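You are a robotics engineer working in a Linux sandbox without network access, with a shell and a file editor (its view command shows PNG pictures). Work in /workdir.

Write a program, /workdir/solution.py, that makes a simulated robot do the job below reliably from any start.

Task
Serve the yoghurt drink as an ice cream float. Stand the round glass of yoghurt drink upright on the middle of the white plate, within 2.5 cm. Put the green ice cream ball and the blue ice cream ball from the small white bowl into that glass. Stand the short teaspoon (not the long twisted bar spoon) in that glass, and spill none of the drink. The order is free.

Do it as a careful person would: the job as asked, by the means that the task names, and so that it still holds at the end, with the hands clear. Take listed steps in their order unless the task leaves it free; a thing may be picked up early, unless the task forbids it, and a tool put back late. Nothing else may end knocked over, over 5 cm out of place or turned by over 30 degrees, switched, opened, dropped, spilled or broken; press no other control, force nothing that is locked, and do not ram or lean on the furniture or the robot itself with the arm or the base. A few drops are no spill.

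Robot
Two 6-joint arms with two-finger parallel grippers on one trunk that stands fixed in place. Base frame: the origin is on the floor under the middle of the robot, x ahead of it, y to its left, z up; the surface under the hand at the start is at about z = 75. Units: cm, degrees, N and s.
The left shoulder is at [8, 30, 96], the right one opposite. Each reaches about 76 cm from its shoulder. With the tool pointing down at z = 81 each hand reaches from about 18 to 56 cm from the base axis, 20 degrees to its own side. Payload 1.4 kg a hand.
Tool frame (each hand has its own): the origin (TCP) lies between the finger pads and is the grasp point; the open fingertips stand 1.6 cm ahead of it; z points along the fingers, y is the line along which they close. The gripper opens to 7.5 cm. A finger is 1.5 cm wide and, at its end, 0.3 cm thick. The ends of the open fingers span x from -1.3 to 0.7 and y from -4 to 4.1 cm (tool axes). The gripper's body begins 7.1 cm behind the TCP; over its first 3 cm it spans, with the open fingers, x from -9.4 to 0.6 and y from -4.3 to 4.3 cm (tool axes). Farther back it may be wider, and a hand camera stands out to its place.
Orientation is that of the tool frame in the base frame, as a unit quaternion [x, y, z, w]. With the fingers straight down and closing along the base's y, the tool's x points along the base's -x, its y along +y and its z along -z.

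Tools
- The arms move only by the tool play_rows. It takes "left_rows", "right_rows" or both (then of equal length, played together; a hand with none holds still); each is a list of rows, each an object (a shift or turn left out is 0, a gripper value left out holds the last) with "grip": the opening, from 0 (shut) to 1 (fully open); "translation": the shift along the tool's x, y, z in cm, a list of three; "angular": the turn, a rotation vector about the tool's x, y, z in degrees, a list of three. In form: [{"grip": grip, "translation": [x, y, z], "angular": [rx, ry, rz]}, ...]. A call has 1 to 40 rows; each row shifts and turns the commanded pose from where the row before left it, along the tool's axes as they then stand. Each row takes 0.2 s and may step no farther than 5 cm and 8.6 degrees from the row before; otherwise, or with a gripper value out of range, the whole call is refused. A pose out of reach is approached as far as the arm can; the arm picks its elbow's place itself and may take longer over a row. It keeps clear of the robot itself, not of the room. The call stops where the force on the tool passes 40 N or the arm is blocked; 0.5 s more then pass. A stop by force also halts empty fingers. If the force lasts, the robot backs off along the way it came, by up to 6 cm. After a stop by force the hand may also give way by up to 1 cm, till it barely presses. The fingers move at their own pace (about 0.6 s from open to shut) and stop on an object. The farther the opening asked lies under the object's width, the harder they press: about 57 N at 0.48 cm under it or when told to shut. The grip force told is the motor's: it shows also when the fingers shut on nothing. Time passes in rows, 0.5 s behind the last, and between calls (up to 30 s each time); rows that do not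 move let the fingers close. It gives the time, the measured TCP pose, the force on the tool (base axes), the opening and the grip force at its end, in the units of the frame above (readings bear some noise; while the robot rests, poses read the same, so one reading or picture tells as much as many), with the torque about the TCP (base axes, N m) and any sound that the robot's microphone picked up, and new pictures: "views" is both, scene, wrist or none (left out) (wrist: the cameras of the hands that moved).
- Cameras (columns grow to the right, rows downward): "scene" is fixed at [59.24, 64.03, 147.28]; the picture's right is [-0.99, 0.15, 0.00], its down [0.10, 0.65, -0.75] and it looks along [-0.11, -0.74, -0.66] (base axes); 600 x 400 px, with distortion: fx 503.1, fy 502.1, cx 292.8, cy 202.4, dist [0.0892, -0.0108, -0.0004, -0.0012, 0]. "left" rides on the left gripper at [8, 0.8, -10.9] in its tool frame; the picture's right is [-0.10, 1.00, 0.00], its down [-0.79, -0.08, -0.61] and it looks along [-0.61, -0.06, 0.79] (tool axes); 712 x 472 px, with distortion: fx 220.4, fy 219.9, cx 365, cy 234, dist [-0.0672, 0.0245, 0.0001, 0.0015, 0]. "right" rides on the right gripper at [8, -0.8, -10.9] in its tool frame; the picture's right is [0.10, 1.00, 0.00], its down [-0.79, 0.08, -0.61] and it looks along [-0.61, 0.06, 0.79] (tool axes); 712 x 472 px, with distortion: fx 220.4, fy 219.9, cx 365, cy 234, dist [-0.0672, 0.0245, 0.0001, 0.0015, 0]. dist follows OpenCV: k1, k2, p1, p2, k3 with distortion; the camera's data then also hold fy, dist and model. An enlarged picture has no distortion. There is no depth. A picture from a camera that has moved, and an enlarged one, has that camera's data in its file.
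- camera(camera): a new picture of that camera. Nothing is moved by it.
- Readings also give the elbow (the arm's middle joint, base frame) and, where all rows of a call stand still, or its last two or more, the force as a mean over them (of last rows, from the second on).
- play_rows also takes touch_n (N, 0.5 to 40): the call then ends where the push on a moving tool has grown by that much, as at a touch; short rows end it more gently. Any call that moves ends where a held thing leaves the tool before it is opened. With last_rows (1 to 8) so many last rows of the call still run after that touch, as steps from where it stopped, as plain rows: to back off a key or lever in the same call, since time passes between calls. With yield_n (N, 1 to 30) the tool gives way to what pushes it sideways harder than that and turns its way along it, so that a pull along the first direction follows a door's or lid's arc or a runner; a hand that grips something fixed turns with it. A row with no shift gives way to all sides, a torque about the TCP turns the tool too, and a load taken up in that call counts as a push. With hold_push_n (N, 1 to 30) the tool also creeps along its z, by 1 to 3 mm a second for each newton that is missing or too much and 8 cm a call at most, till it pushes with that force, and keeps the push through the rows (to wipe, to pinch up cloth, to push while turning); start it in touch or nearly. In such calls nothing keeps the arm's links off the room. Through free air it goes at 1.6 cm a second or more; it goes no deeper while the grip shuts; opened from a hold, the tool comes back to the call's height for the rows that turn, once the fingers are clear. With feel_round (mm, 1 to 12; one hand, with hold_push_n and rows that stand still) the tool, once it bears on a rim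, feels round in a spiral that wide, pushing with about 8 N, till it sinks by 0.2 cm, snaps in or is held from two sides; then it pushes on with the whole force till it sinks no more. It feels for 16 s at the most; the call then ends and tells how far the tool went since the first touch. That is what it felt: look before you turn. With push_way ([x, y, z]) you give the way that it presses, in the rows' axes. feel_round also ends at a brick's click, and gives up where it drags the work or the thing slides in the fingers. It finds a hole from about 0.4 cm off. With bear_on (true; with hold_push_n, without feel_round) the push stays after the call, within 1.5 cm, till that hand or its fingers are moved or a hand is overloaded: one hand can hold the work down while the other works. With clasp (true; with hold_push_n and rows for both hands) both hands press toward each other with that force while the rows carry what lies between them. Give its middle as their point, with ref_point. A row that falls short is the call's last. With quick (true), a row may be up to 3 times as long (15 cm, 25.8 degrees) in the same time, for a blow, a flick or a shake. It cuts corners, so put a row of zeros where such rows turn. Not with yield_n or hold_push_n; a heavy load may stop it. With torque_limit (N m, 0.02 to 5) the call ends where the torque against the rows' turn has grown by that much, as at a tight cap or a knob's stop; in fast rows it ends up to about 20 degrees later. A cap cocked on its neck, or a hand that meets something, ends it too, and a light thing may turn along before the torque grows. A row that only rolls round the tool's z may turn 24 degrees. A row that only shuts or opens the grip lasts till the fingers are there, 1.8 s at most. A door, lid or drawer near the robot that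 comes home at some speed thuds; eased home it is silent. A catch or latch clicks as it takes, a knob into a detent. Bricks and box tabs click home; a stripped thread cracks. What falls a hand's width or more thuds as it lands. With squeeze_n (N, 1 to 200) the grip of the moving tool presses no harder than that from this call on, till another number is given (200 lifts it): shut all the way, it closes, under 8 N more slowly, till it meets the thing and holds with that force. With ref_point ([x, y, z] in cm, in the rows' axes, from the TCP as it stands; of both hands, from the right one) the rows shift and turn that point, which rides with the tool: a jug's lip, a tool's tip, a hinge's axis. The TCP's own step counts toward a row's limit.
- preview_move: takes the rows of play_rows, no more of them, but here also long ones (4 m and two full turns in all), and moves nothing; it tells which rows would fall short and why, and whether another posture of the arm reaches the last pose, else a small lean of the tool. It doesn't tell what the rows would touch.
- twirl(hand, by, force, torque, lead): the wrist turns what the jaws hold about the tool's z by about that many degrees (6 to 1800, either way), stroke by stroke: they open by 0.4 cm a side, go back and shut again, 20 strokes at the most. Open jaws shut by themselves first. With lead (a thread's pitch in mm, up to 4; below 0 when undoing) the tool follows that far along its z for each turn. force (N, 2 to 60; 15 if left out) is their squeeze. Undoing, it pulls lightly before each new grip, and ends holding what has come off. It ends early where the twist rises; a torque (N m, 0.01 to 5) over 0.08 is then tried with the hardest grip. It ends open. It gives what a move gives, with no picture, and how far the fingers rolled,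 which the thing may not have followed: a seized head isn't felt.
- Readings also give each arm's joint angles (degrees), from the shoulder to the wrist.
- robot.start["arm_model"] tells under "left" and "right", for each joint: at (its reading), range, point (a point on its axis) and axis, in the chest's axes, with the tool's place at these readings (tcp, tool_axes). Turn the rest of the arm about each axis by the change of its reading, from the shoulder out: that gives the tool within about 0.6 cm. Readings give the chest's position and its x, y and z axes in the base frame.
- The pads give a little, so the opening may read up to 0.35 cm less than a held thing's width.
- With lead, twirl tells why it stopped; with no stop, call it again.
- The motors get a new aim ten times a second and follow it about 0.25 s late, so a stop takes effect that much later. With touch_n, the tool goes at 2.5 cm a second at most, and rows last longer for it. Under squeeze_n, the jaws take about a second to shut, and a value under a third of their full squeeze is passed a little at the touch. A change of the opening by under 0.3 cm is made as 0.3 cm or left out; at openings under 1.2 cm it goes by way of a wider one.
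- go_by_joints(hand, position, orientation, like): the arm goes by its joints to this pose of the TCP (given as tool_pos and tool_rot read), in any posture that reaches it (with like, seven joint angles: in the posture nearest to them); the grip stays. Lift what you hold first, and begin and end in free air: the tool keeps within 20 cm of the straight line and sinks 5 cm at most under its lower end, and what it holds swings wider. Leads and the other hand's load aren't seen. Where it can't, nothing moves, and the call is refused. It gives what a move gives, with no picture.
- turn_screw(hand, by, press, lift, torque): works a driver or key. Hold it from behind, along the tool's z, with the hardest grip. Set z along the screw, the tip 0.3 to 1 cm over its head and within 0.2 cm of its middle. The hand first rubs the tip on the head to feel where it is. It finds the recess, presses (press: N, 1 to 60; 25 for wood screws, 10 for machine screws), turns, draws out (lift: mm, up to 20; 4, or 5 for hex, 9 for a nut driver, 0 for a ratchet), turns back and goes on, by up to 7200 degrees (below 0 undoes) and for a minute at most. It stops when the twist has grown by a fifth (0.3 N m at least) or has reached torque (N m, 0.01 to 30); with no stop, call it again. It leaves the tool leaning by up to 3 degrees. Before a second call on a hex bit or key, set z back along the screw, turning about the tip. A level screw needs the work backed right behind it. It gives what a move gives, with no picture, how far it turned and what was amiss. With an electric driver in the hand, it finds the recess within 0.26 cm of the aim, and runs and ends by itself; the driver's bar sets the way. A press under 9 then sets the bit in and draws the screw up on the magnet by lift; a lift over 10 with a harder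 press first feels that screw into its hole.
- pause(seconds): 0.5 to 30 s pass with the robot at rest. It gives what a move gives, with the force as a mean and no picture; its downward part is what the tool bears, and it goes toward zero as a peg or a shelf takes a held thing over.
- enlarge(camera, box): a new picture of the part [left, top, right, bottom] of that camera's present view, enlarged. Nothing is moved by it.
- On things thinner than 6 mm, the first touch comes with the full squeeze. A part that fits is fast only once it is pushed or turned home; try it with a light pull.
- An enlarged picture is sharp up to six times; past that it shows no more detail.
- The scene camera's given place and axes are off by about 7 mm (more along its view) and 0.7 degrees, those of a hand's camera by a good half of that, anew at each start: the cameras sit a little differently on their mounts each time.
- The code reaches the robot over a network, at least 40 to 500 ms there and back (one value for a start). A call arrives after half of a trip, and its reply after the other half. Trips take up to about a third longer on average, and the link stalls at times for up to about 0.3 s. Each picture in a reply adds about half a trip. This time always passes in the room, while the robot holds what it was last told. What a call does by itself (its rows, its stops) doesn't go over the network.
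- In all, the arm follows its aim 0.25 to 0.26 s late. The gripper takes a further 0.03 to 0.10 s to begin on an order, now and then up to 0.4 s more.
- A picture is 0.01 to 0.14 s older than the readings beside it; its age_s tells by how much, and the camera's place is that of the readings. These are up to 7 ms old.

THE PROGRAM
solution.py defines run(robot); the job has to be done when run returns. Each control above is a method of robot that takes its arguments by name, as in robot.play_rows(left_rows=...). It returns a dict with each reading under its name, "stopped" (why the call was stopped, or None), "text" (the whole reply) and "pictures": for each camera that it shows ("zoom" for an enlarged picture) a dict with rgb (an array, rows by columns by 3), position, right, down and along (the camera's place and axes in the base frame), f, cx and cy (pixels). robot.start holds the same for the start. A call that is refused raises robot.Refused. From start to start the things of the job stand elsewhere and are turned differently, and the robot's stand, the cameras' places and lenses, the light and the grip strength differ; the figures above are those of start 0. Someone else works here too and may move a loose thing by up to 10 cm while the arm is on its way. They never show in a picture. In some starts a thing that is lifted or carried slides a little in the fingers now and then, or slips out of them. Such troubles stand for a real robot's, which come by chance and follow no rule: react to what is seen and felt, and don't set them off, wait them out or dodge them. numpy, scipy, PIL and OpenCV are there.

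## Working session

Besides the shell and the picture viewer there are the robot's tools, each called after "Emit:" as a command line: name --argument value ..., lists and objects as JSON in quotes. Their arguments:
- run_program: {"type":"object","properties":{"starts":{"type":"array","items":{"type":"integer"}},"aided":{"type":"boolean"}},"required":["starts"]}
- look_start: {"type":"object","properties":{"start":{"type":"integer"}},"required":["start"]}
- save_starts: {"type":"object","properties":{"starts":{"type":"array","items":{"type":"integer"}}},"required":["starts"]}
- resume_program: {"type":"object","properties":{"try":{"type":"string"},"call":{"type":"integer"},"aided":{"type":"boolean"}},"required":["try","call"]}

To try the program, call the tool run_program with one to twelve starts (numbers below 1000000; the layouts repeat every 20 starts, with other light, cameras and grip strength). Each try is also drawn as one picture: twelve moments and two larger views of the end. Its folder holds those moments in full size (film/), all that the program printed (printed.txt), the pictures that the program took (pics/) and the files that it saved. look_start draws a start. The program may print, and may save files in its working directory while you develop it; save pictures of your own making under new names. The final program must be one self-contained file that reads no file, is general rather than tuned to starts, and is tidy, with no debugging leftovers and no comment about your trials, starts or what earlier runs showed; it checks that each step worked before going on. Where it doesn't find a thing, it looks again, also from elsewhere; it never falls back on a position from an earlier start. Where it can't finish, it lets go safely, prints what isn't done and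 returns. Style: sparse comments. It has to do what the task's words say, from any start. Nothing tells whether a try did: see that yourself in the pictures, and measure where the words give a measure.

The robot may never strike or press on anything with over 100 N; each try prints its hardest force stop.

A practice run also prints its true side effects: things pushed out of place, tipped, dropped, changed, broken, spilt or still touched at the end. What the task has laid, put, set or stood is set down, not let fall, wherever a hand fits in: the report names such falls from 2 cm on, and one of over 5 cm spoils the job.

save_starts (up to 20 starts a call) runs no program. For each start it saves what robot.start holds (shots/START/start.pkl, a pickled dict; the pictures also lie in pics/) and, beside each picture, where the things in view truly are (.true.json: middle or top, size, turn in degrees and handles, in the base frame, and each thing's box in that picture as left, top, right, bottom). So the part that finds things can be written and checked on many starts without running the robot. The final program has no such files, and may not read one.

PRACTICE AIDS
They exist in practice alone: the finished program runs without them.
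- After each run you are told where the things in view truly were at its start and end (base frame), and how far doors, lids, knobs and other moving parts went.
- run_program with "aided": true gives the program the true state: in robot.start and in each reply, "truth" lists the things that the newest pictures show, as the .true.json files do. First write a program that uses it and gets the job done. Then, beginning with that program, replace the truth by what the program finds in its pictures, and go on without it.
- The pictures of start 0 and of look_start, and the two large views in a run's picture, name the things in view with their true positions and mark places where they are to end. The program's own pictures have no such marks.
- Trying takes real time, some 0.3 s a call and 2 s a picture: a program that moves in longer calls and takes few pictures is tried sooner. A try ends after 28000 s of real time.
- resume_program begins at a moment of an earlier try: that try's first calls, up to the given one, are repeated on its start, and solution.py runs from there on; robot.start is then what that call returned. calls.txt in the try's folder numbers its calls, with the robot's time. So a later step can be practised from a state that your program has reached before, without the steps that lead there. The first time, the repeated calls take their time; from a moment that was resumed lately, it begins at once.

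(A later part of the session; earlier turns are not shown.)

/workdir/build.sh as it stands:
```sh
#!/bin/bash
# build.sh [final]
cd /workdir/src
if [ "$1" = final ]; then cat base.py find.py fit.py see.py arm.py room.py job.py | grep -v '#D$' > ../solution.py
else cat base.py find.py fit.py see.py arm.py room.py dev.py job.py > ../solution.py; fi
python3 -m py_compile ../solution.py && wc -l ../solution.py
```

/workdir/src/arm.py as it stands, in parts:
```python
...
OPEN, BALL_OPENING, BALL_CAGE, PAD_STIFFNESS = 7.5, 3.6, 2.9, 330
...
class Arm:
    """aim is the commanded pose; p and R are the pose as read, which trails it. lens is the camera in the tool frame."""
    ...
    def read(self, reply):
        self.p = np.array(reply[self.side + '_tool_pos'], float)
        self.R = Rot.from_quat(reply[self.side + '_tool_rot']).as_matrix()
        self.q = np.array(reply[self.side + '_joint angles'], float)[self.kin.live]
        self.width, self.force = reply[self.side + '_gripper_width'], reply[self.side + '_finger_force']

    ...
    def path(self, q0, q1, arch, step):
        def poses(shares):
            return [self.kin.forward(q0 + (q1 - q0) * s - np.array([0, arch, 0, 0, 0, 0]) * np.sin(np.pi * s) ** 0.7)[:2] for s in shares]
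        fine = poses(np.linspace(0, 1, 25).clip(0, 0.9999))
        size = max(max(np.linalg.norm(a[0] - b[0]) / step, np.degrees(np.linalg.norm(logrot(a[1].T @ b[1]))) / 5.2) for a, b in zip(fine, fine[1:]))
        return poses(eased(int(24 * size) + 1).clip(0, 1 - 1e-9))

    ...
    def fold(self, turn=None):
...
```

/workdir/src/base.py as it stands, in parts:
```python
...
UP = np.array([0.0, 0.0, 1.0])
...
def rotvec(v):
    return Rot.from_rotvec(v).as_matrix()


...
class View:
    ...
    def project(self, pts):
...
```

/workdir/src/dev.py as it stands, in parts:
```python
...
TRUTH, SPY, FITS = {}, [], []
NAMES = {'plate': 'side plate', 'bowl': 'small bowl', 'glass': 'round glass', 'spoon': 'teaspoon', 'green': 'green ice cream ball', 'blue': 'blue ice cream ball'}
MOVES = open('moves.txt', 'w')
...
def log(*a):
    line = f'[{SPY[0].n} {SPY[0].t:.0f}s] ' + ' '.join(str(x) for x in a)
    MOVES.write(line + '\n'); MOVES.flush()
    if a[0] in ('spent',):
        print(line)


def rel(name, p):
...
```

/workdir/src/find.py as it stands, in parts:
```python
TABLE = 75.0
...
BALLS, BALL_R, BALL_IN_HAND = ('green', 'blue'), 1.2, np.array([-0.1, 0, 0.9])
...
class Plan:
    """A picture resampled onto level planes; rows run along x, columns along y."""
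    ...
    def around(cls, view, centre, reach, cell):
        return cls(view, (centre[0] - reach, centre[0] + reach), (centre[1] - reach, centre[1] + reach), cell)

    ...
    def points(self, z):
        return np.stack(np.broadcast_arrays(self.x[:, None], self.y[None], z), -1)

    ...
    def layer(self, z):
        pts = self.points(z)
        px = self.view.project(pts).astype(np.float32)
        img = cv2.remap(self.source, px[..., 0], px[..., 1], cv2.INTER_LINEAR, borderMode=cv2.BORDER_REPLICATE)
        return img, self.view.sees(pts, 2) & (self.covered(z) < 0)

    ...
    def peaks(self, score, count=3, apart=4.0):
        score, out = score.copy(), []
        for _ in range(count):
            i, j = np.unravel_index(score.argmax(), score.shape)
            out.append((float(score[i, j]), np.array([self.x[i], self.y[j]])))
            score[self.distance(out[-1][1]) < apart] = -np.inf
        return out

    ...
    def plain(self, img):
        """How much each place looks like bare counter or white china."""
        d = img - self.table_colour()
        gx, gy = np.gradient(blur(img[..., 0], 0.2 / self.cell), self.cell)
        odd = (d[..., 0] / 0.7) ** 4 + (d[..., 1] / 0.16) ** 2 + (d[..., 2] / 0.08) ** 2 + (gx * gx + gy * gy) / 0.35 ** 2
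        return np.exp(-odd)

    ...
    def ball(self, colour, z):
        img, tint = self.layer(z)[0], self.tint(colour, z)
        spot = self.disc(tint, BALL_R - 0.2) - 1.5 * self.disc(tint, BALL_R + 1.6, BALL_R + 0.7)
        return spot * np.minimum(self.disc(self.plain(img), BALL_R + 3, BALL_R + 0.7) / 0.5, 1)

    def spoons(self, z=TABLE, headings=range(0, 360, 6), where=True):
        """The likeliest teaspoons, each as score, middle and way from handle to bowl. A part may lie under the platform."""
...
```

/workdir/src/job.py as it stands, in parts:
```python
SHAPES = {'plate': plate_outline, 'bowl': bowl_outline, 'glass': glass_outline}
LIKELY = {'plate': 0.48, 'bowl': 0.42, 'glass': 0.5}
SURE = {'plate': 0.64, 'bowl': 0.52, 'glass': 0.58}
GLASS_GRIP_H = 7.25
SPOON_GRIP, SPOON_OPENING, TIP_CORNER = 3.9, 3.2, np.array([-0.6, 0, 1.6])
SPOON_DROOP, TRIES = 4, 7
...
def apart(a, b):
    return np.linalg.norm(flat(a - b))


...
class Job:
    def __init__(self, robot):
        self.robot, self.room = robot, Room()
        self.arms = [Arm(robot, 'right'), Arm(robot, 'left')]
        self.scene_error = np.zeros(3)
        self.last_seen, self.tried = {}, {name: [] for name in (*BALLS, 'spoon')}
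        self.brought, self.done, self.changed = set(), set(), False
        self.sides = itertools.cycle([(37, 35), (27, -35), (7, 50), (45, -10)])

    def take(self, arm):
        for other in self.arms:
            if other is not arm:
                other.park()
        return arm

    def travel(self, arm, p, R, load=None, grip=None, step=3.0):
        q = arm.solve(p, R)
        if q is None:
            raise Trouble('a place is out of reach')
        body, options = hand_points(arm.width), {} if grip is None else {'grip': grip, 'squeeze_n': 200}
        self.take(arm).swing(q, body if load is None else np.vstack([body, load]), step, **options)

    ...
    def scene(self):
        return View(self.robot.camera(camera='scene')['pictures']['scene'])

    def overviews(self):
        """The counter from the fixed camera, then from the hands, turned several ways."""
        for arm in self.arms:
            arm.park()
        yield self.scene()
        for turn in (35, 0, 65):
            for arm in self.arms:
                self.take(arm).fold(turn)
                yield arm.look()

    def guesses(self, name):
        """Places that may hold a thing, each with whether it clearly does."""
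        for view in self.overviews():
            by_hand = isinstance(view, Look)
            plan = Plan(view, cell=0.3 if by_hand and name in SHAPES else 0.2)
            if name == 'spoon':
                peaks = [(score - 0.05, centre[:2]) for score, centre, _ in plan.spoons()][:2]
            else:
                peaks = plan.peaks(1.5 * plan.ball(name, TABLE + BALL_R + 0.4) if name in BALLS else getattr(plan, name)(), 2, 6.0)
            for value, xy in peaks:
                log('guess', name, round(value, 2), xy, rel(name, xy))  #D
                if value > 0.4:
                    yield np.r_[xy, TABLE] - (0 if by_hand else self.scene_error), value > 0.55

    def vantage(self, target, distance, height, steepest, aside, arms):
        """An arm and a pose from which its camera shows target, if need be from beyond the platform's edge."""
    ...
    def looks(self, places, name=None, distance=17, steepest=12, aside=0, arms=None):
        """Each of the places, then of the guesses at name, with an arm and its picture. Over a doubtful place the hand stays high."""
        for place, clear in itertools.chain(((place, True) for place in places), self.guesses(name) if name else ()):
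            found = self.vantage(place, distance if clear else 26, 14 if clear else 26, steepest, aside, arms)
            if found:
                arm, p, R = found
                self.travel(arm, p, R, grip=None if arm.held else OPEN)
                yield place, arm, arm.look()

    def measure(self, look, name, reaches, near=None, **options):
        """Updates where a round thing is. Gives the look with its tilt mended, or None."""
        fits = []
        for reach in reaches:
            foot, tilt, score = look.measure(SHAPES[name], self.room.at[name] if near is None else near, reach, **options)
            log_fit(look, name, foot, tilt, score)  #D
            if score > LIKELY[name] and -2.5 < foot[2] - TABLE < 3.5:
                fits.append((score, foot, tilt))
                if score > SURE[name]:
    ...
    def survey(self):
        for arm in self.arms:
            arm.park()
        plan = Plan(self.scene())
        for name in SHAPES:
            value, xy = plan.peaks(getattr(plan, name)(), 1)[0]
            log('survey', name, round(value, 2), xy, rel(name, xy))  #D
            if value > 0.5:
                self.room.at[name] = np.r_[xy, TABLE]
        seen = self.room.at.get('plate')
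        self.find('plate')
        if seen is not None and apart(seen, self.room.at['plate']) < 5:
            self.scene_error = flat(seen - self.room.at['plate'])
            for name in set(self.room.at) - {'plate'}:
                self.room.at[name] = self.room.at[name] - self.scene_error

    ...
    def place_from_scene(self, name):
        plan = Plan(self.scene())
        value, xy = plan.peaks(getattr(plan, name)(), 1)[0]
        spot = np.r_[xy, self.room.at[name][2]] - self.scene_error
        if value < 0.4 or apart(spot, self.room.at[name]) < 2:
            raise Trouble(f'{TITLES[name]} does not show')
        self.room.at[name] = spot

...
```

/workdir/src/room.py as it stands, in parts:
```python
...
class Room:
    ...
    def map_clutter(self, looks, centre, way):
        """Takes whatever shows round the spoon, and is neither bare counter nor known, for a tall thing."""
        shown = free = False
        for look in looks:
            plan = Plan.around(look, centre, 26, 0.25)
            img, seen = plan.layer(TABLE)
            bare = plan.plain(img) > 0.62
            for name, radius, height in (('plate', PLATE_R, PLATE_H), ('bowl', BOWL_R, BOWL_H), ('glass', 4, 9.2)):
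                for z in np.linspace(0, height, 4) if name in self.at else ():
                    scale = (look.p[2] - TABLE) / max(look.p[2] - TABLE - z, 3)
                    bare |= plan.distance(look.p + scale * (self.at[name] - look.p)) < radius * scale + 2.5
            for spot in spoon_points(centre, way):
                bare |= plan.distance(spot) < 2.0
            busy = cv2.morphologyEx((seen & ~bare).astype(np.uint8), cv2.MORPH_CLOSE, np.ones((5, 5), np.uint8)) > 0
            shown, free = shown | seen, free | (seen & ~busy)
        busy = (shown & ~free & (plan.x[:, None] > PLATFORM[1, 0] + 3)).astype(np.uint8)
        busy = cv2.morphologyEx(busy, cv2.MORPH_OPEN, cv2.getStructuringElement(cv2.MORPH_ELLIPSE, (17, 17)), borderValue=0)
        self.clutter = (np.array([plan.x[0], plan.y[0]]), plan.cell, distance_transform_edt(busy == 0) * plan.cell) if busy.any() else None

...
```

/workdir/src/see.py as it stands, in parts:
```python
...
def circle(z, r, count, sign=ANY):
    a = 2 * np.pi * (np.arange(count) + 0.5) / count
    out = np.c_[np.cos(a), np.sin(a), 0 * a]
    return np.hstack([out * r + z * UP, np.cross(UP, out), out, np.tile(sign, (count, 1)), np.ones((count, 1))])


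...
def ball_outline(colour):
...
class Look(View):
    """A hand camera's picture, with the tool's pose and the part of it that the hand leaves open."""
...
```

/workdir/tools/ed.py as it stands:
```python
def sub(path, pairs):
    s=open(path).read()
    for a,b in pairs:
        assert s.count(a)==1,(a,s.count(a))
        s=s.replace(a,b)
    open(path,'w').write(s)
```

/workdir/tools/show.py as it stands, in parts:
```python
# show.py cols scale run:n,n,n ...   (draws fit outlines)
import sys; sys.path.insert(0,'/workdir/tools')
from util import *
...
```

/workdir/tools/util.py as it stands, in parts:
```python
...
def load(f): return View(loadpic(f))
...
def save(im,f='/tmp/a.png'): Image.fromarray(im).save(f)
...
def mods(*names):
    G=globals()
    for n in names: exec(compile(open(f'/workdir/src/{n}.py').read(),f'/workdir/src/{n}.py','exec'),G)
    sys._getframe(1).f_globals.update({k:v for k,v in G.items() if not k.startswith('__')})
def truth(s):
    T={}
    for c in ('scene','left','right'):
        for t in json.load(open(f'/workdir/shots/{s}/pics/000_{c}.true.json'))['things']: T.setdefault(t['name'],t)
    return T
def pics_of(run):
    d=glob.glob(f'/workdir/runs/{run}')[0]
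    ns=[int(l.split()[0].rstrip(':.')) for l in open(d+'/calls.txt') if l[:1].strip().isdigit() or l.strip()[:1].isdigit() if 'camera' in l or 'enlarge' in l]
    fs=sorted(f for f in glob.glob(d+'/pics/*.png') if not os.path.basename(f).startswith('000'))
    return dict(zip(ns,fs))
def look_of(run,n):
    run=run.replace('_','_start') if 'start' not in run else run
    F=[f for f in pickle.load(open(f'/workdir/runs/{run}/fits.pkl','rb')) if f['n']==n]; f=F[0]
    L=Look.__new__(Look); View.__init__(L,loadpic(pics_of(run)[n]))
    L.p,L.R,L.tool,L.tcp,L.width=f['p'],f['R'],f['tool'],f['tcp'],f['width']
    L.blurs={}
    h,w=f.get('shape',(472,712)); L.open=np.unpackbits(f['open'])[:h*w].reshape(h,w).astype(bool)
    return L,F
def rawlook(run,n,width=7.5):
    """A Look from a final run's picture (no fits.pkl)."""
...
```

View /tmp/a.png

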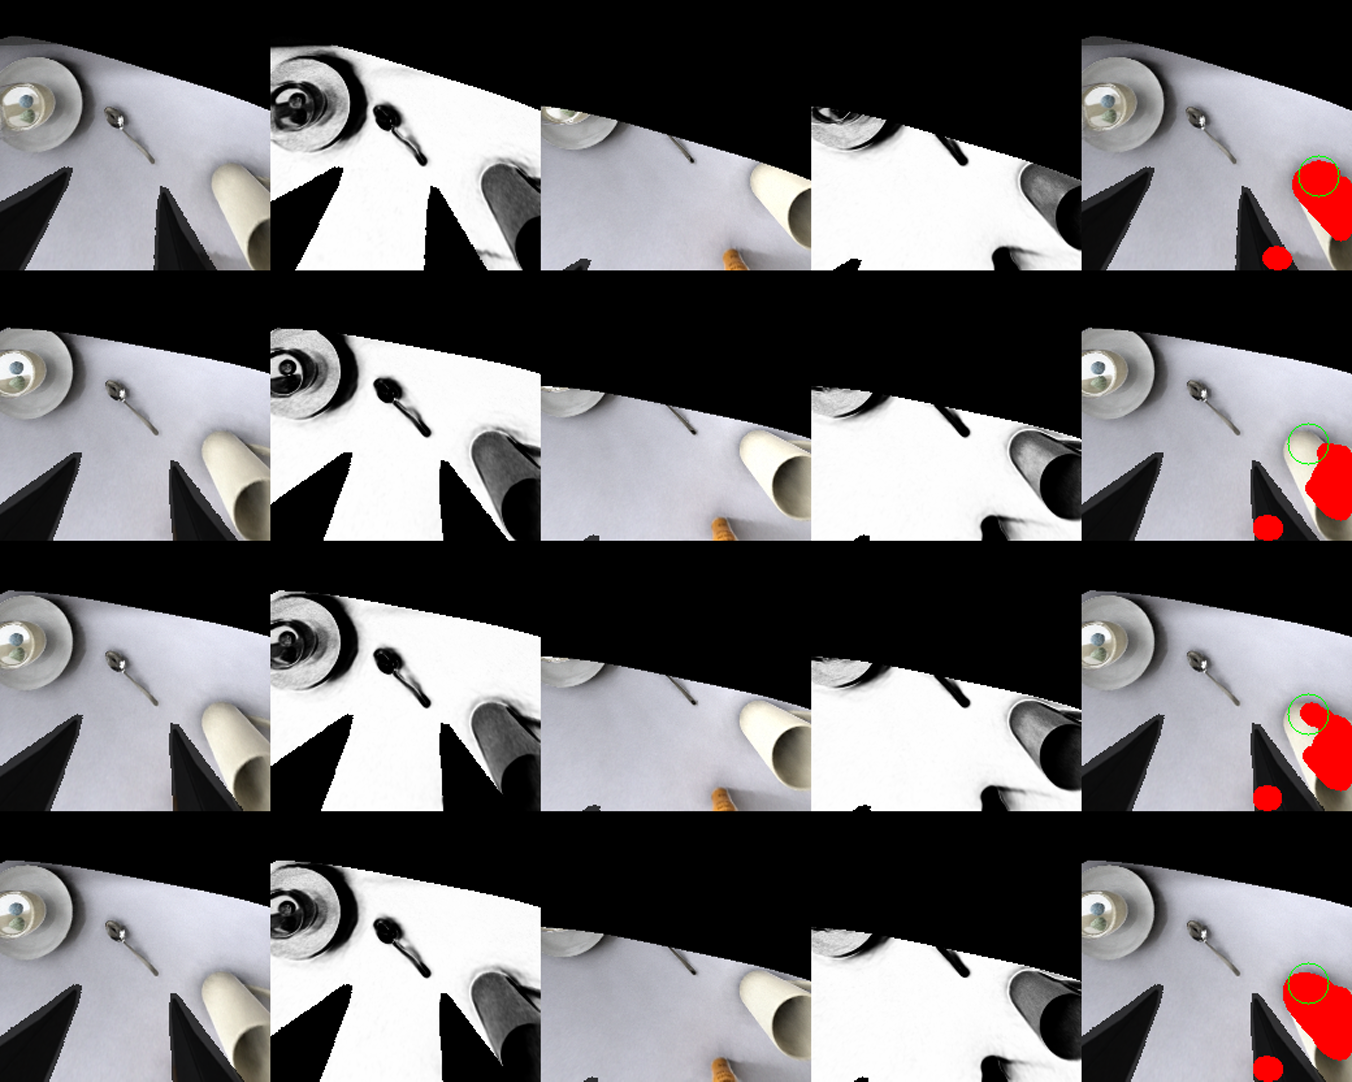

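```bash
cd /workdir && cat > /tmp/c2.py <<'E'
import sys; sys.path.insert(0,'/workdir/tools')
from util import *
mods('base','find','fit','see','arm','room')
def tr(s):
    T={}
    for k in (s%20,s%20+20,s%20+40):
        for n,t in truth(k).items(): T.setdefault(n,t)
    return T
cases=[]
for d in sorted(glob.glob('/workdir/runs/03[468]_start*'),reverse=True):
    run=os.path.basename(d); P=sorted(pics_of(run)); 
    for f in sorted(glob.glob(d+'/clutter*.pkl'))[:1]:
        n=int(os.path.basename(f)[7:-4])
        if n not in P: continue
        a=P[P.index(n)-1]
        F=[x for x in pickle.load(open(d+'/fits.pkl','rb')) if x['n']==a and x['name']=='spoon']
        if F: cases.append((run,(a,n),F[-1]['foot'],F[-1]['heading']))
cases+=[('040_start112',ab,np.array([34.75,27,75]),-138) for ab in ((172,174),(181,183))]
out=[]
for run,ab,c,h in cases:
    L=[rawlook(run,n) for n in ab]; T=tr(int(run[9:]))
    out.append((run,L,c,h,T))
pickle.dump([(r,[l.__dict__ for l in L],c,h,T) for r,L,c,h,T in out],open('/tmp/clut.pkl','wb')); print(len(out))
E
python3 /tmp/c2.py
cat > /tmp/c3.py <<'E'
import sys; sys.path.insert(0,'/workdir/tools')
from util import *
mods('base','find','fit','see','arm','room')
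src=open('/workdir/src/room.py').read()
def variant(old,new):
    G=dict(globals()); assert old in src; exec(src.replace(old,new),G); return G['Room']
V=[Room,variant('plan.plain(img) > 0.62','plan.plain(img) > 0.8'),variant('plan.plain(img) > 0.62','plan.plain(img) > 0.88')]
ims=[]
for run,D,c,h,T in pickle.load(open('/tmp/clut.pkl','rb')):
    L=[]
    for d in D: l=Look.__new__(Look); l.__dict__=d; L.append(l)
    w=rotvec(np.radians(h)*UP)[:,0]
    plan=Plan.around(L[0],c,26,0.25); m=np.zeros((len(plan.x),len(plan.y),3),np.uint8)
    for look in L[::-1]:
        pl=Plan.around(look,c,26,0.25); px=look.project(pl.points(75)).astype(np.float32); seen=pl.layer(75)[1]
        m[seen]=cv2.remap(look.rgb,px[...,0],px[...,1],1)[seen]
    for R,col in list(zip(V,((255,0,0),(0,0,255),(0,160,0))))[::-1]:
        room=R(); pl=np.r_[T['side plate']['centre'][:2],75]; room.at={'plate':pl,'glass':pl+0.6*UP,'bowl':np.r_[T['small bowl']['centre'][:2],75]}
        room.map_clutter(L,c,w)
        if room.clutter is not None: cv2.drawContours(m,cv2.findContours((room.clutter[2]==0).astype(np.uint8),cv2.RETR_LIST,cv2.CHAIN_APPROX_NONE)[0],-1,col,1)
    if 'mug' in T: cv2.circle(m,(int((T['mug']['centre'][1]-1-plan.y[0])/.25),int((T['mug']['centre'][0]-plan.x[0])/.25)),16,(255,255,0))
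    cv2.putText(m,run,(2,12),0,0.4,(255,255,0)); ims.append(m[:208,:208])
while len(ims)%8: ims.append(ims[0]*0)
save(np.vstack([np.hstack(ims[i:i+8]) for i in range(0,len(ims),8)]))
E
python3 /tmp/c3.py
```

```text
22
```

View /tmp/a.png

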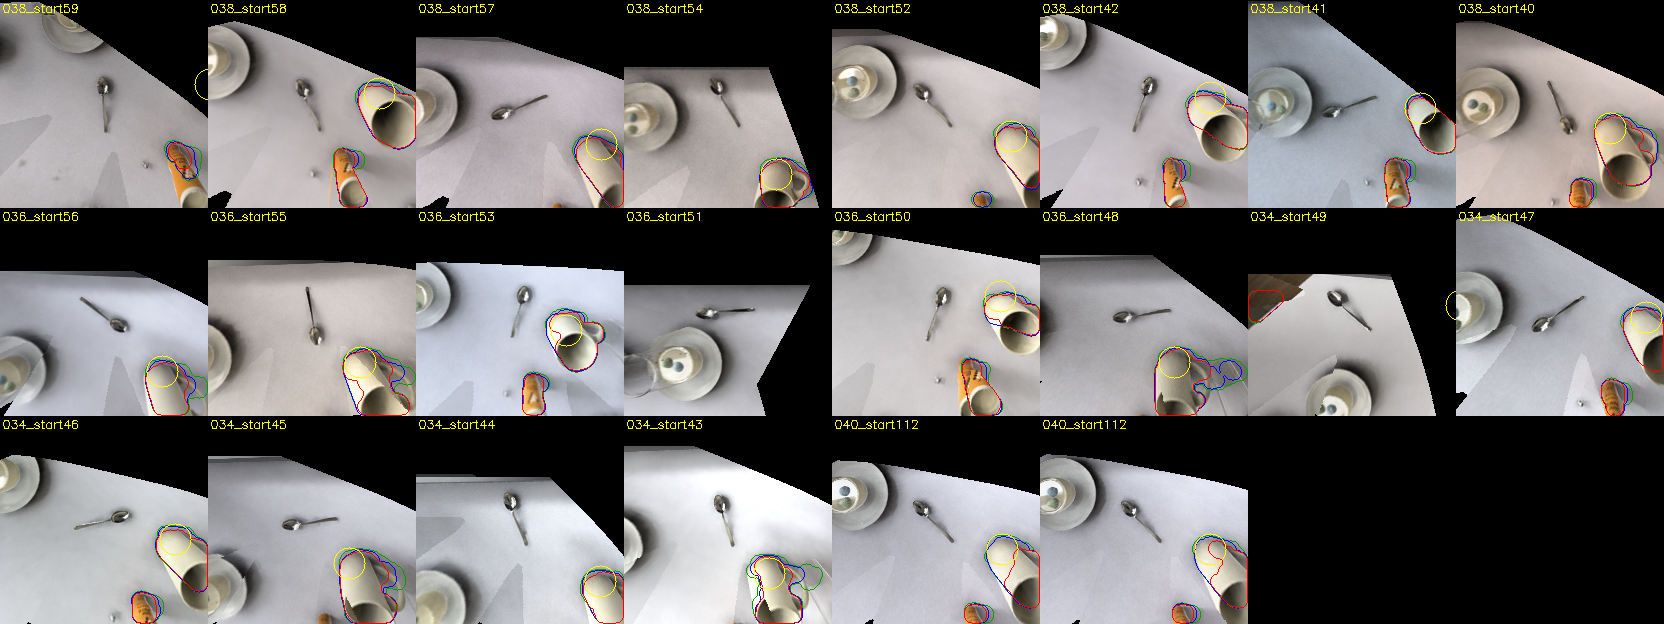

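```bash
cd /workdir && cat > /tmp/g2.py <<'E'
import sys; sys.path.insert(0,'/workdir/tools')
from util import *
from multiprocessing import Pool
mods('base','find','fit','see','arm','room')
cv2.setNumThreads(1)
NAMES={'plate':'side plate','bowl':'small bowl','glass':'round glass','spoon':'teaspoon','green':'green ice cream ball','blue':'blue ice cream ball'}
def tr(s):
    T={}
    for k in (s%20,s%20+20,s%20+40):
        for n,t in truth(k).items(): T.setdefault(n,t)
    return T
class Rb: pass
def one(s):
    st=pickle.load(open(f'/workdir/shots/{s}/start.pkl','rb')); T=tr(s); rb=Rb(); rb.start=st; out=[]
    for cam in ('scene','left','right'):
        if cam=='scene': v=View(st['pictures'][cam])
        else:
            a=Arm(rb,cam); v=Look(st['pictures'][cam],a.mount,7.5)
        for n in NAMES:
            plan=Plan(v,cell=0.3 if cam!='scene' and n in('plate','bowl','glass') else 0.2)
            if n=='spoon': pk=[(sc-0.05,c[:2]) for sc,c,_ in plan.spoons()][:2]
            else: pk=plan.peaks(1.5*plan.ball(n,TABLE+BALL_R+0.4) if n in BALLS else getattr(plan,n)(),2,6.0)
            c=np.array(T[NAMES[n]]['centre'][:2])
            for val,xy in pk: out.append((s,cam,n,val,xy,np.linalg.norm(xy-c),v.p))
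    return out
if __name__=='__main__':
    with Pool(2) as p: R=sum(p.map(one,range(60)),[])
    pickle.dump(R,open('/tmp/g2.pkl','wb'))
E
time python3 /tmp/g2.py; cat > /tmp/g3.py <<'E'
import pickle,numpy as np
np.set_printoptions(precision=2,suppress=True,linewidth=200)
R=pickle.load(open('/tmp/g2.pkl','rb'))
for n in ('plate','bowl','glass','spoon','green','blue'):
    for hand in (False,True):
        S=[r for r in R if r[2]==n and (r[1]!='scene')==hand]; lim=8 if hand else 4
        good={}
        for r in S:
            if r[5]<lim: good[r[0]]=max(good.get(r[0],0),r[3])
        g=np.sort([good.get(s,0) for s in range(60)])
        bad=sorted([(round(r[3],2),r[0],tuple(int(x) for x in r[4])) for r in S if r[5]>=lim],reverse=True)[:6]
        print(n,'hand' if hand else 'scene','true',g[[0,1,2,4,6,10,15,20,30,45]],'\n    false',bad)
print(np.array([r[6] for r in R if r[1]=='scene' and r[2]=='plate'][::2]).round().astype(int).tolist())
E
python3 /tmp/g3.py
```

```text
Still running in the background as job /tmp/bash_jobs.1000/b85c075e636e (pid 12724).
```

```bash
cat /tmp/bash_jobs.1000/b85c075e636e/stdout /tmp/bash_jobs.1000/b85c075e636e/stderr
```

```text
plate scene true [0.   0.   0.65 0.68 0.8  0.85 0.88 0.91 0.94 1.02] 
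    false [(0.75, 4, (47, -2)), (0.56, 32, (34, -10)), (0.56, 14, (36, -27)), (0.55, 45, (34, -21)), (0.55, 20, (33, -23)), (0.55, 13, (35, -12))]
plate hand true [0.62 0.63 0.65 0.7  0.71 0.73 0.75 0.76 0.8  0.9 ] 
    false [(0.63, 25, (34, -19)), (0.63, 1, (33, -28)), (0.62, 19, (32, -22)), (0.61, 45, (34, -19)), (0.61, 30, (31, -13)), (0.61, 0, (32, -22))]
bowl scene true [0.57 0.59 0.63 0.66 0.71 0.74 0.77 0.81 0.88 0.98] 
    false [(0.58, 27, (34, 18)), (0.55, 39, (29, 4)), (0.53, 50, (24, 8)), (0.53, 30, (27, 6)), (0.52, 40, (35, -16)), (0.52, 0, (34, -14))]
bowl hand true [0.4  0.41 0.48 0.72 0.79 0.82 0.85 0.87 0.93 0.96] 
    false [(0.71, 44, (80, 49)), (0.69, 23, (44, -31)), (0.68, 58, (83, 49)), (0.65, 45, (75, 56)), (0.65, 38, (83, 51)), (0.65, 36, (77, 53))]
glass scene true [0.89 0.9  0.93 0.94 0.96 0.99 1.01 1.03 1.1  1.23] 
    false [(0.83, 23, (47, 31)), (0.79, 6, (41, 41)), (0.78, 41, (43, 36)), (0.75, 49, (25, 42)), (0.75, 34, (56, 54)), (0.75, 33, (41, 40))]
glass hand true [0.   0.   0.   0.   0.   0.   0.   0.   0.   0.59] 
    false [(1.06, 22, (40, 29)), (1.04, 36, (43, 37)), (1.02, 41, (40, 24)), (1.01, 16, (44, 37)), (1.0, 57, (41, 37)), (1.0, 26, (41, 40))]
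spoon scene true [0.   0.   0.   0.48 0.51 0.56 0.59 0.6  0.65 0.7 ] 
    false [(0.57, 41, (45, 0)), (0.54, 50, (41, -54)), (0.54, 1, (44, 2)), (0.52, 2, (15, 34)), (0.51, 49, (15, 6)), (0.5, 54, (18, 17))]
spoon hand true [0.   0.   0.38 0.57 0.59 0.63 0.65 0.66 0.74 0.8 ] 
    false [(0.64, 30, (49, -50)), (0.63, 44, (16, -9)), (0.63, 28, (15, -10)), (0.63, 24, (16, -9)), (0.62, 48, (15, -8)), (0.61, 4, (16, -6))]
green scene true [0.32 0.4  0.43 0.44 0.45 0.47 0.51 0.55 0.73 1.01] 
    false [(0.66, 41, (57, 57)), (0.65, 13, (66, -31)), (0.63, 40, (66, -43)), (0.62, 43, (70, -42)), (0.61, 16, (64, -38)), (0.59, 11, (64, -47))]
green hand true [0.56 0.64 0.66 0.73 0.74 0.78 0.81 0.82 0.84 0.9 ] 
    false [(1.13, 41, (55, 50)), (1.06, 21, (55, 52)), (1.05, 5, (31, -16)), (1.01, 45, (31, -16)), (1.01, 34, (58, 56)), (1.01, 22, (55, 57))]
blue scene true [0.   0.   0.   0.   0.   0.38 0.52 0.57 0.96 1.14] 
    false [(1.3, 34, (75, -3)), (1.29, 42, (76, -1)), (1.24, 28, (75, -11)), (1.22, 24, (77, 5)), (1.12, 23, (80, 0)), (1.04, 55, (77, 16))]
blue hand true [0.   0.76 0.97 1.06 1.06 1.08 1.1  1.12 1.15 1.19] 
    false [(1.12, 53, (79, 9)), (1.01, 41, (79, -5)), (0.95, 8, (84, -10)), (0.91, 53, (78, 9)), (0.86, 0, (78, 0)), (0.8, 40, (78, 0))]
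[[59, 64, 147], [44, -68, 145], [59, -70, 138], [62, -70, 138], [71, 59, 148], [68, 55, 154], [67, -43, 159], [71, 55, 154], [62, -73, 140], [39, -45, 162], [70, -46, 155], [63, 48, 160], [54, 62, 158], [71, 44, 163], [70, -58, 152], [53, -53, 153], [77, 36, 164], [60, 47, 163], [68, 42, 163], [72, -68, 137], [71, -51, 153], [71, -68, 137], [71, 47, 161], [81, -33, 164], [24, 49, 161], [76, -53, 149], [43, 68, 156], [21, -53, 153], [63, -52, 163], [42, -66, 191], [59, 63, 150], [77, 52, 149], [68, 50, 162], [76, -39, 160], [76, -36, 165], [77, 41, 165], [51, -56, 153], [51, 62, 166], [68, -61, 144], [70, 56, 154], [76, 56, 148], [44, -70, 142], [77, -32, 165], [77, 53, 154], [67, -61, 144], [55, -69, 138], [72, 43, 166], [82, -50, 151], [68, 41, 163], [28, -34, 169], [0, 65, 137], [72, 51, 153], [57, -59, 147], [51, -55, 149], [55, -70, 145], [69, 68, 149], [59, -64, 141], [50, 55, 159], [50, 49, 163], [72, -60, 146]]

real	11m42.314s
user	20m35.290s
sys	0m43.200s
```

```bash
cd /workdir && cat > /tmp/g4.py <<'E'
import sys; sys.path.insert(0,'/workdir/tools')
from util import *
from multiprocessing import Pool
mods('base','find','fit','see','arm','room')
cv2.setNumThreads(1)
SH={'plate': plate_outline, 'bowl': bowl_outline, 'glass': glass_outline}
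class Rb: pass
R=pickle.load(open('/tmp/g2.pkl','rb'))
def one(s):
    st=pickle.load(open(f'/workdir/shots/{s}/start.pkl','rb')); rb=Rb(); rb.start=st; out=[]
    for cam in ('left','right'):
        a=Arm(rb,cam); v=Look(st['pictures'][cam],a.mount,7.5)
        for r in R:
            if r[0]==s and r[1]==cam and r[3]>0.55:
                if r[2] in SH:
                    foot,tilt,sc=v.measure(SH[r[2]],np.r_[r[4],75.5],2.0)
                    out.append((r[2],r[5]<8,round(sc,2),round(foot[2],1),s,tuple(int(x) for x in r[4]),round(r[3],2)))
                elif r[2] in BALLS:
                    foot,tilt,sc=v.measure(ball_outline(r[2]),np.r_[r[4],77],1.0,height=0.8,lean=0.01)
                    out.append((r[2],r[5]<8,round(sc,2),round(foot[2],1),s,tuple(int(x) for x in r[4]),round(r[3],2)))
    return out
if __name__=='__main__':
    with Pool(2) as p: O=sum(p.map(one,range(20,60)),[])
    for n in ('plate','bowl','glass','green','blue'):
        t=np.sort([o[2] for o in O if o[0]==n and o[1]])
        print(n,'true',len(t),np.percentile(t,[0,5,10,25,50,75]) if len(t) else '')
        f=sorted([o[2:] for o in O if o[0]==n and not o[1]],reverse=True); print('   false',len(f),[(float(a[0]),float(a[1]))+a[2:] for a in f[:6]])
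E
time timeout 570 python3 /tmp/g4.py
```

```text
plate true 72 [0.53 0.64 0.68 0.7  0.73 0.76]
   false 19 [(0.51, 75.5, 35, (34, -12), 0.59), (0.51, 75.4, 50, (32, -13), 0.55), (0.51, 75.2, 30, (31, -13), 0.61), (0.5, 75.3, 33, (32, -13), 0.57), (0.32, 75.6, 50, (35, -15), 0.57), (0.29, 75.6, 56, (34, -16), 0.56)]
bowl true 57 [0.5  0.53 0.56 0.6  0.64 0.66]
   false 34 [(0.73, 75.5, 26, (79, 55), 0.64), (0.68, 75.1, 46, (79, 55), 0.64), (0.68, 75.1, 31, (83, 44), 0.62), (0.66, 75.0, 44, (80, 49), 0.71), (0.66, 75.0, 36, (77, 53), 0.65), (0.64, 75.7, 38, (66, -44), 0.6)]
glass true 14 [0.58 0.65 0.7  0.73 0.76 0.77]
   false 99 [(0.79, 75.7, 51, (66, 25), 0.57), (0.77, 75.6, 44, (67, 30), 0.68), (0.76, 75.7, 25, (64, 31), 0.61), (0.72, 75.8, 28, (64, -36), 0.55), (0.68, 75.6, 20, (65, 29), 0.68), (0.66, 75.6, 59, (68, 33), 0.68)]
green true 70 [0.4  0.66 0.7  0.76 0.84 0.89]
   false 37 [(0.9, 76.6, 45, (58, -28), 0.58), (0.89, 76.6, 25, (59, -28), 0.58), (0.85, 76.7, 41, (63, -39), 0.79), (0.82, 76.5, 21, (62, -39), 0.71), (0.79, 76.5, 34, (64, -43), 0.68), (0.78, 76.5, 54, (64, -46), 0.67)]
blue true 51 [0.52 0.58 0.61 0.8  0.83 0.88]
   false 18 [(0.78, 77.0, 21, (79, -5), 0.8), (0.75, 76.1, 26, (74, 8), 0.63), (0.69, 76.9, 41, (79, -5), 1.01), (0.68, 77.2, 33, (78, 13), 0.71), (0.67, 77.0, 46, (85, 6), 0.65), (0.66, 76.8, 48, (66, 57), 0.64)]
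real	1m50.761s
user	3m23.371s
sys	0m6.310s
```

```bash
cd /workdir && cat tools/ed.py && python3 - <<'E'
import sys; sys.path.insert(0,'tools')
from ed import sub
sub('src/room.py',[("plan.plain(img) > 0.62","plan.plain(img) > 0.84")])
sub('src/job.py',[
("""SURE = {'plate': 0.64, 'bowl': 0.52, 'glass': 0.58}
""","""SURE = {'plate': 0.64, 'bowl': 0.52, 'glass': 0.58}
CLEAR = {'plate': 0.62, 'bowl': 0.6, 'glass': 0.88, 'spoon': 0.6, 'green': np.inf, 'blue': np.inf}
"""),
("""        self.last_seen, self.tried = {}, {name: [] for name in (*BALLS, 'spoon')}
""","""        self.last_seen, self.bumps, self.tried = {}, [], {name: [] for name in (*BALLS, 'spoon')}
"""),
('''        """The counter from the fixed camera, then from the hands, turned several ways."""
''','''        """The counter from the fixed camera and from the hands, with the arms turned several ways."""
'''),
("""        for turn in (35, 0, 65):
            for arm in self.arms:
                self.take(arm).fold(turn)
                yield arm.look()
""","""        eye = View(self.robot.start['pictures']['scene']).p
        for arm in sorted(self.arms, key=lambda a: apart(a.base, eye)):
            for turn in (0, 35, 65):
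                self.take(arm).fold(turn)
                yield self.scene()
                yield arm.look()
"""),
('''        """Places that may hold a thing, each with whether it clearly does."""
        for view in self.overviews():
''','''        """Places that may hold a thing, each with whether it clearly does. The doubtful ones come last."""
        doubtful = []
        for view in self.overviews():
'''),
("""peaks = [(score - 0.05, centre[:2]) for score, centre, _ in plan.spoons()][:2]""","""peaks = [(score, centre[:2]) for score, centre, _ in plan.spoons()][:2]"""),
("""                log('guess', name, round(value, 2), xy, rel(name, xy))  #D
                if value > 0.4:
                    yield np.r_[xy, TABLE] - (0 if by_hand else self.scene_error), value > 0.55
""","""                log('guess', name, by_hand, round(value, 2), xy, rel(name, xy))  #D
                value, place = (0.8 * value, np.r_[xy, TABLE]) if by_hand else (value, np.r_[xy, TABLE] - self.scene_error)
                if value > CLEAR[name]:
                    yield place, True
                elif value > 0.4:
                    doubtful.append((value, place))
        places = [place for _, place in sorted(doubtful, key=lambda guess: -guess[0])]
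        yield from [(place, False) for i, place in enumerate(places) if all(apart(place, better) > 6 for better in places[:i])][:5]
"""),
('''        """Each of the places, then of the guesses at name, with an arm and its picture. Over a doubtful place the hand stays high."""
        for place, clear in itertools.chain(((place, True) for place in places), self.guesses(name) if name else ()):
            found = self.vantage(place, distance if clear else 26, 14 if clear else 26, steepest, aside, arms)
            if found:
                arm, p, R = found
                self.travel(arm, p, R, grip=None if arm.held else OPEN)
                yield place, arm, arm.look()
''','''        """Each of the places, then of the guesses at name, with an arm and its picture.

        The hand stays higher over a doubtful place, and over one where it has met something.
        """
        for place, clear in itertools.chain(((place, True) for place in places), self.guesses(name) if name else ()):
            extra = 12 * ((not clear) + sum(apart(place, bump) < 6 for bump in self.bumps))
            found = self.vantage(place, distance + extra, 14 + extra, steepest, aside, arms)
            if found:
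                arm, p, R = found
                try:
                    self.travel(arm, p, R, grip=None if arm.held else OPEN)
                except Trouble:
                    self.bumps.append(place)
                    raise
                yield place, arm, arm.look()
'''),
("""        plan = Plan(self.scene())
        for name in SHAPES:
            value, xy = plan.peaks(getattr(plan, name)(), 1)[0]
            log('survey', name, round(value, 2), xy, rel(name, xy))  #D
            if value > 0.5:
""","""        for plan, name in itertools.product((Plan(View(self.robot.start['pictures']['scene'])), Plan(self.scene())), SHAPES):
            value, xy = plan.peaks(getattr(plan, name)(), 1)[0]
            log('survey', name, round(value, 2), xy, rel(name, xy))  #D
            if value > CLEAR[name]:
"""),
("""        if value < 0.4 or apart(spot, self.room.at[name]) < 2:""","""        if value < CLEAR[name] or apart(spot, self.room.at[name]) < 2:"""),
])
E
./build.sh
```

```text
def sub(path, pairs):
    s=open(path).read()
    for a,b in pairs:
        assert s.count(a)==1,(a,s.count(a))
        s=s.replace(a,b)
    open(path,'w').write(s)
1704 ../solution.py
```

Emit:
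run_program --starts '[114,117,112]' --aided true

```text
start 114: the program ran to its end; ended at 366 s after 216 calls; force stops 0; side effects: none; picture: runs/041_start114/film.png
truly, at the start (base frame, cm): round glass middle [70.2, -10.9, 79.6], turned -90.0 degrees; side plate middle [27.4, -4.3, 76.0], turned 16.0 degrees; green ice cream ball middle [33.0, -31.0, 76.7], turned -90.0 degrees; blue ice cream ball middle [35.0, -27.0, 76.7], turned -90.0 degrees; teaspoon middle [24.2, 15.3, 75.7], turned -152.0 degrees; glass top [70.2, -10.9, 75.4], turned -90.0 degrees; mug middle [42.0, 29.5, 79.7], turned 110.0 degrees; paper straw middle [42.3, 48.1, 85.8], turned -84.0 degrees; tall glass middle [44.0, 40.0, 82.5], turned -90.0 degrees; paper straw middle [43.5, 48.5, 85.8], turned -50.0 degrees; small bowl middle [34.0, -29.0, 77.3], turned -90.0 degrees; paper straw middle [44.3, 49.1, 85.8], turned -37.0 degrees; paper straw middle [44.7, 49.8, 85.8], turned -26.0 degrees; paper straw middle [39.5, 53.0, 85.8], turned 145.0 degrees; paper straw middle [45.0, 50.7, 85.8], turned -14.0 degrees; paper straw middle [40.2, 53.6, 85.8], turned 134.0 degrees
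truly, at the end (base frame, cm): round glass middle [27.8, -4.2, 80.2], turned -27.0 degrees; side plate middle [27.4, -4.3, 76.0], turned 16.0 degrees; green ice cream ball middle [29.4, -5.5, 78.6], turned -109.0 degrees; teaspoon middle [27.8, -5.1, 82.1], turned 121.0 degrees; paper straw middle [39.5, 53.0, 85.8], turned 145.0 degrees; paper straw middle [40.2, 53.6, 85.8], turned 134.0 degrees; paper straw middle [42.3, 48.1, 85.8], turned -84.0 degrees; paper straw middle [43.5, 48.5, 85.8], turned -50.0 degrees; paper straw middle [44.2, 53.2, 85.8], turned 48.0 degrees; paper straw middle [44.3, 49.1, 85.8], turned -37.0 degrees; paper straw middle [44.7, 49.8, 85.8], turned -26.0 degrees; pint glass middle [42.0, 51.1, 82.5], turned -90.0 degrees; bar spoon middle [38.0, -55.0, 75.4], turned -90.0 degrees; tall glass middle [44.0, 40.0, 82.5], turned -90.0 degrees; lid middle [58.5, 50.0, 98.1], turned -78.0 degrees; small bowl middle [33.8, -29.1, 77.3], turned -91.0 degrees
truly, parts that move: kitchen scale tare button slides from 0 (shut) to 2 (open) mm: -0 at the start, -0 to -0 on the way, -0 at the end; window handle turns from 0 (shut) to 90 (open) degrees: 0 at the start, 0 to 0 on the way, 0 at the end; syrup pump slides from 0 (shut) to 13 (open) mm: -0 at the start, -0 to -0 on the way, -0 at the end
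trying again: the teaspoon is not where it was
[216 366s] spent {'play_rows': (166, 1352), 'camera': (49, 92), 'enlarge': (1, 4)} 1519

start 117: the program ran to its end; ended at 530 s after 280 calls; force stops 0; side effects: none; picture: runs/041_start117/film.png
truly, at the start (base frame, cm): round glass middle [70.2, 4.1, 79.6], turned -90.0 degrees; side plate middle [31.0, 3.1, 76.0], turned 80.0 degrees; green ice cream ball middle [33.0, -16.0, 76.7], turned -90.0 degrees; blue ice cream ball middle [35.0, -12.0, 76.7], turned -90.0 degrees; teaspoon middle [31.3, 25.1, 75.7], turned -70.0 degrees; glass top [70.2, 4.1, 75.4], turned -90.0 degrees; small bowl middle [34.0, -14.0, 77.3], turned -90.0 degrees; mug middle [42.0, 44.5, 79.7], turned 110.0 degrees; paper straw middle [42.2, 63.1, 85.8], turned -84.0 degrees; tall glass middle [44.0, 55.0, 82.5], turned -90.0 degrees; paper straw middle [43.5, 63.5, 85.8], turned -50.0 degrees; paper straw middle [44.2, 64.1, 85.8], turned -37.0 degrees; paper straw middle [39.5, 68.0, 85.8], turned 145.0 degrees; paper straw middle [44.7, 64.9, 85.8], turned -26.0 degrees; paper straw middle [40.2, 68.6, 85.8], turned 134.0 degrees; paper straw middle [44.8, 67.1, 85.8], turned 15.0 degrees
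truly, at the end (base frame, cm): round glass middle [31.1, 2.3, 80.2], turned -138.0 degrees; side plate middle [31.0, 3.1, 76.0], turned 80.0 degrees; green ice cream ball middle [33.1, 2.8, 78.6], turned -73.0 degrees; blue ice cream ball middle [29.4, 0.8, 78.6], turned -88.0 degrees; teaspoon middle [31.6, 1.6, 82.0], turned 125.0 degrees; bar spoon middle [38.0, -40.0, 75.4], turned -90.0 degrees; opened yoghurt bottle middle [56.5, 35.0, 79.9], turned 80.0 degrees
truly, parts that move: window handle turns from 0 (shut) to 90 (open) degrees: 0 at the start, 0 to 0 on the way, 0 at the end
trying again: the green ball was missed
trying again: the blue ball was missed
trying again: the green ball was missed
trying again: the green ball was missed
the teaspoon is not there yet: the left arm halted: stopped in row 7 (left hand): the held thing left the tool; the commanded pose is now the measured one
trying again: the teaspoon is not where it was
[280 530s] spent {'play_rows': (221, 1872), 'camera': (57, 160), 'pause': (1, 6), 'enlarge': (1, 5)} 2116

start 112: the program ran to its end; ended at 319 s after 167 calls; force stops 0; side effects: none; picture: runs/041_start112/film.png
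truly, at the start (base frame, cm): round glass middle [70.2, 4.1, 79.6], turned -90.0 degrees; side plate middle [26.4, 7.6, 76.0], turned -98.0 degrees; green ice cream ball middle [33.0, -16.0, 76.7], turned -90.0 degrees; blue ice cream ball middle [35.0, -12.0, 76.7], turned -90.0 degrees; teaspoon middle [33.2, 24.2, 75.7], turned -142.0 degrees; glass top [70.2, 4.1, 75.4], turned -90.0 degrees; bar spoon middle [38.0, -40.0, 75.4], turned -90.0 degrees; small bowl middle [34.0, -14.0, 77.3], turned -90.0 degrees; crumpled foil lid middle [67.1, -21.1, 75.4], turned -88.0 degrees; sealed ice cream pouch middle [72.2, -35.0, 76.3]; coaster middle [65.5, -50.5, 75.3], turned -70.0 degrees; squeezed yoghurt bottle middle [78.2, -18.8, 76.9], turned 170.0 degrees; mug middle [42.0, 44.5, 79.7], turned 110.0 degrees
truly, at the end (base frame, cm): round glass middle [26.2, 6.7, 80.2], turned -141.0 degrees; side plate middle [26.4, 7.6, 76.0], turned -98.0 degrees; blue ice cream ball middle [27.1, 5.0, 78.6], turned -73.0 degrees; teaspoon middle [26.1, 5.9, 82.0], turned 97.0 degrees; mug middle [42.0, 44.5, 79.7], turned 110.0 degrees; bar spoon middle [38.0, -40.0, 75.4], turned -90.0 degrees; window handle middle [9.6, -69.9, 128.7], turned to 0.0 degrees (shut 0.0, open 90.0); opened yoghurt bottle middle [56.5, 35.0, 79.9], turned 80.0 degrees
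truly, parts that move: window handle turns from 0 (shut) to 90 (open) degrees: 0 at the start, 0 to 0 on the way, 0 at the end; syrup pump slides from 0 (shut) to 13 (open) mm: -0 at the start, -0 to -0 on the way, -0 at the end
[167 319s] spent {'play_rows': (127, 1216), 'camera': (39, 101), 'enlarge': (1, 7)} 1373
```

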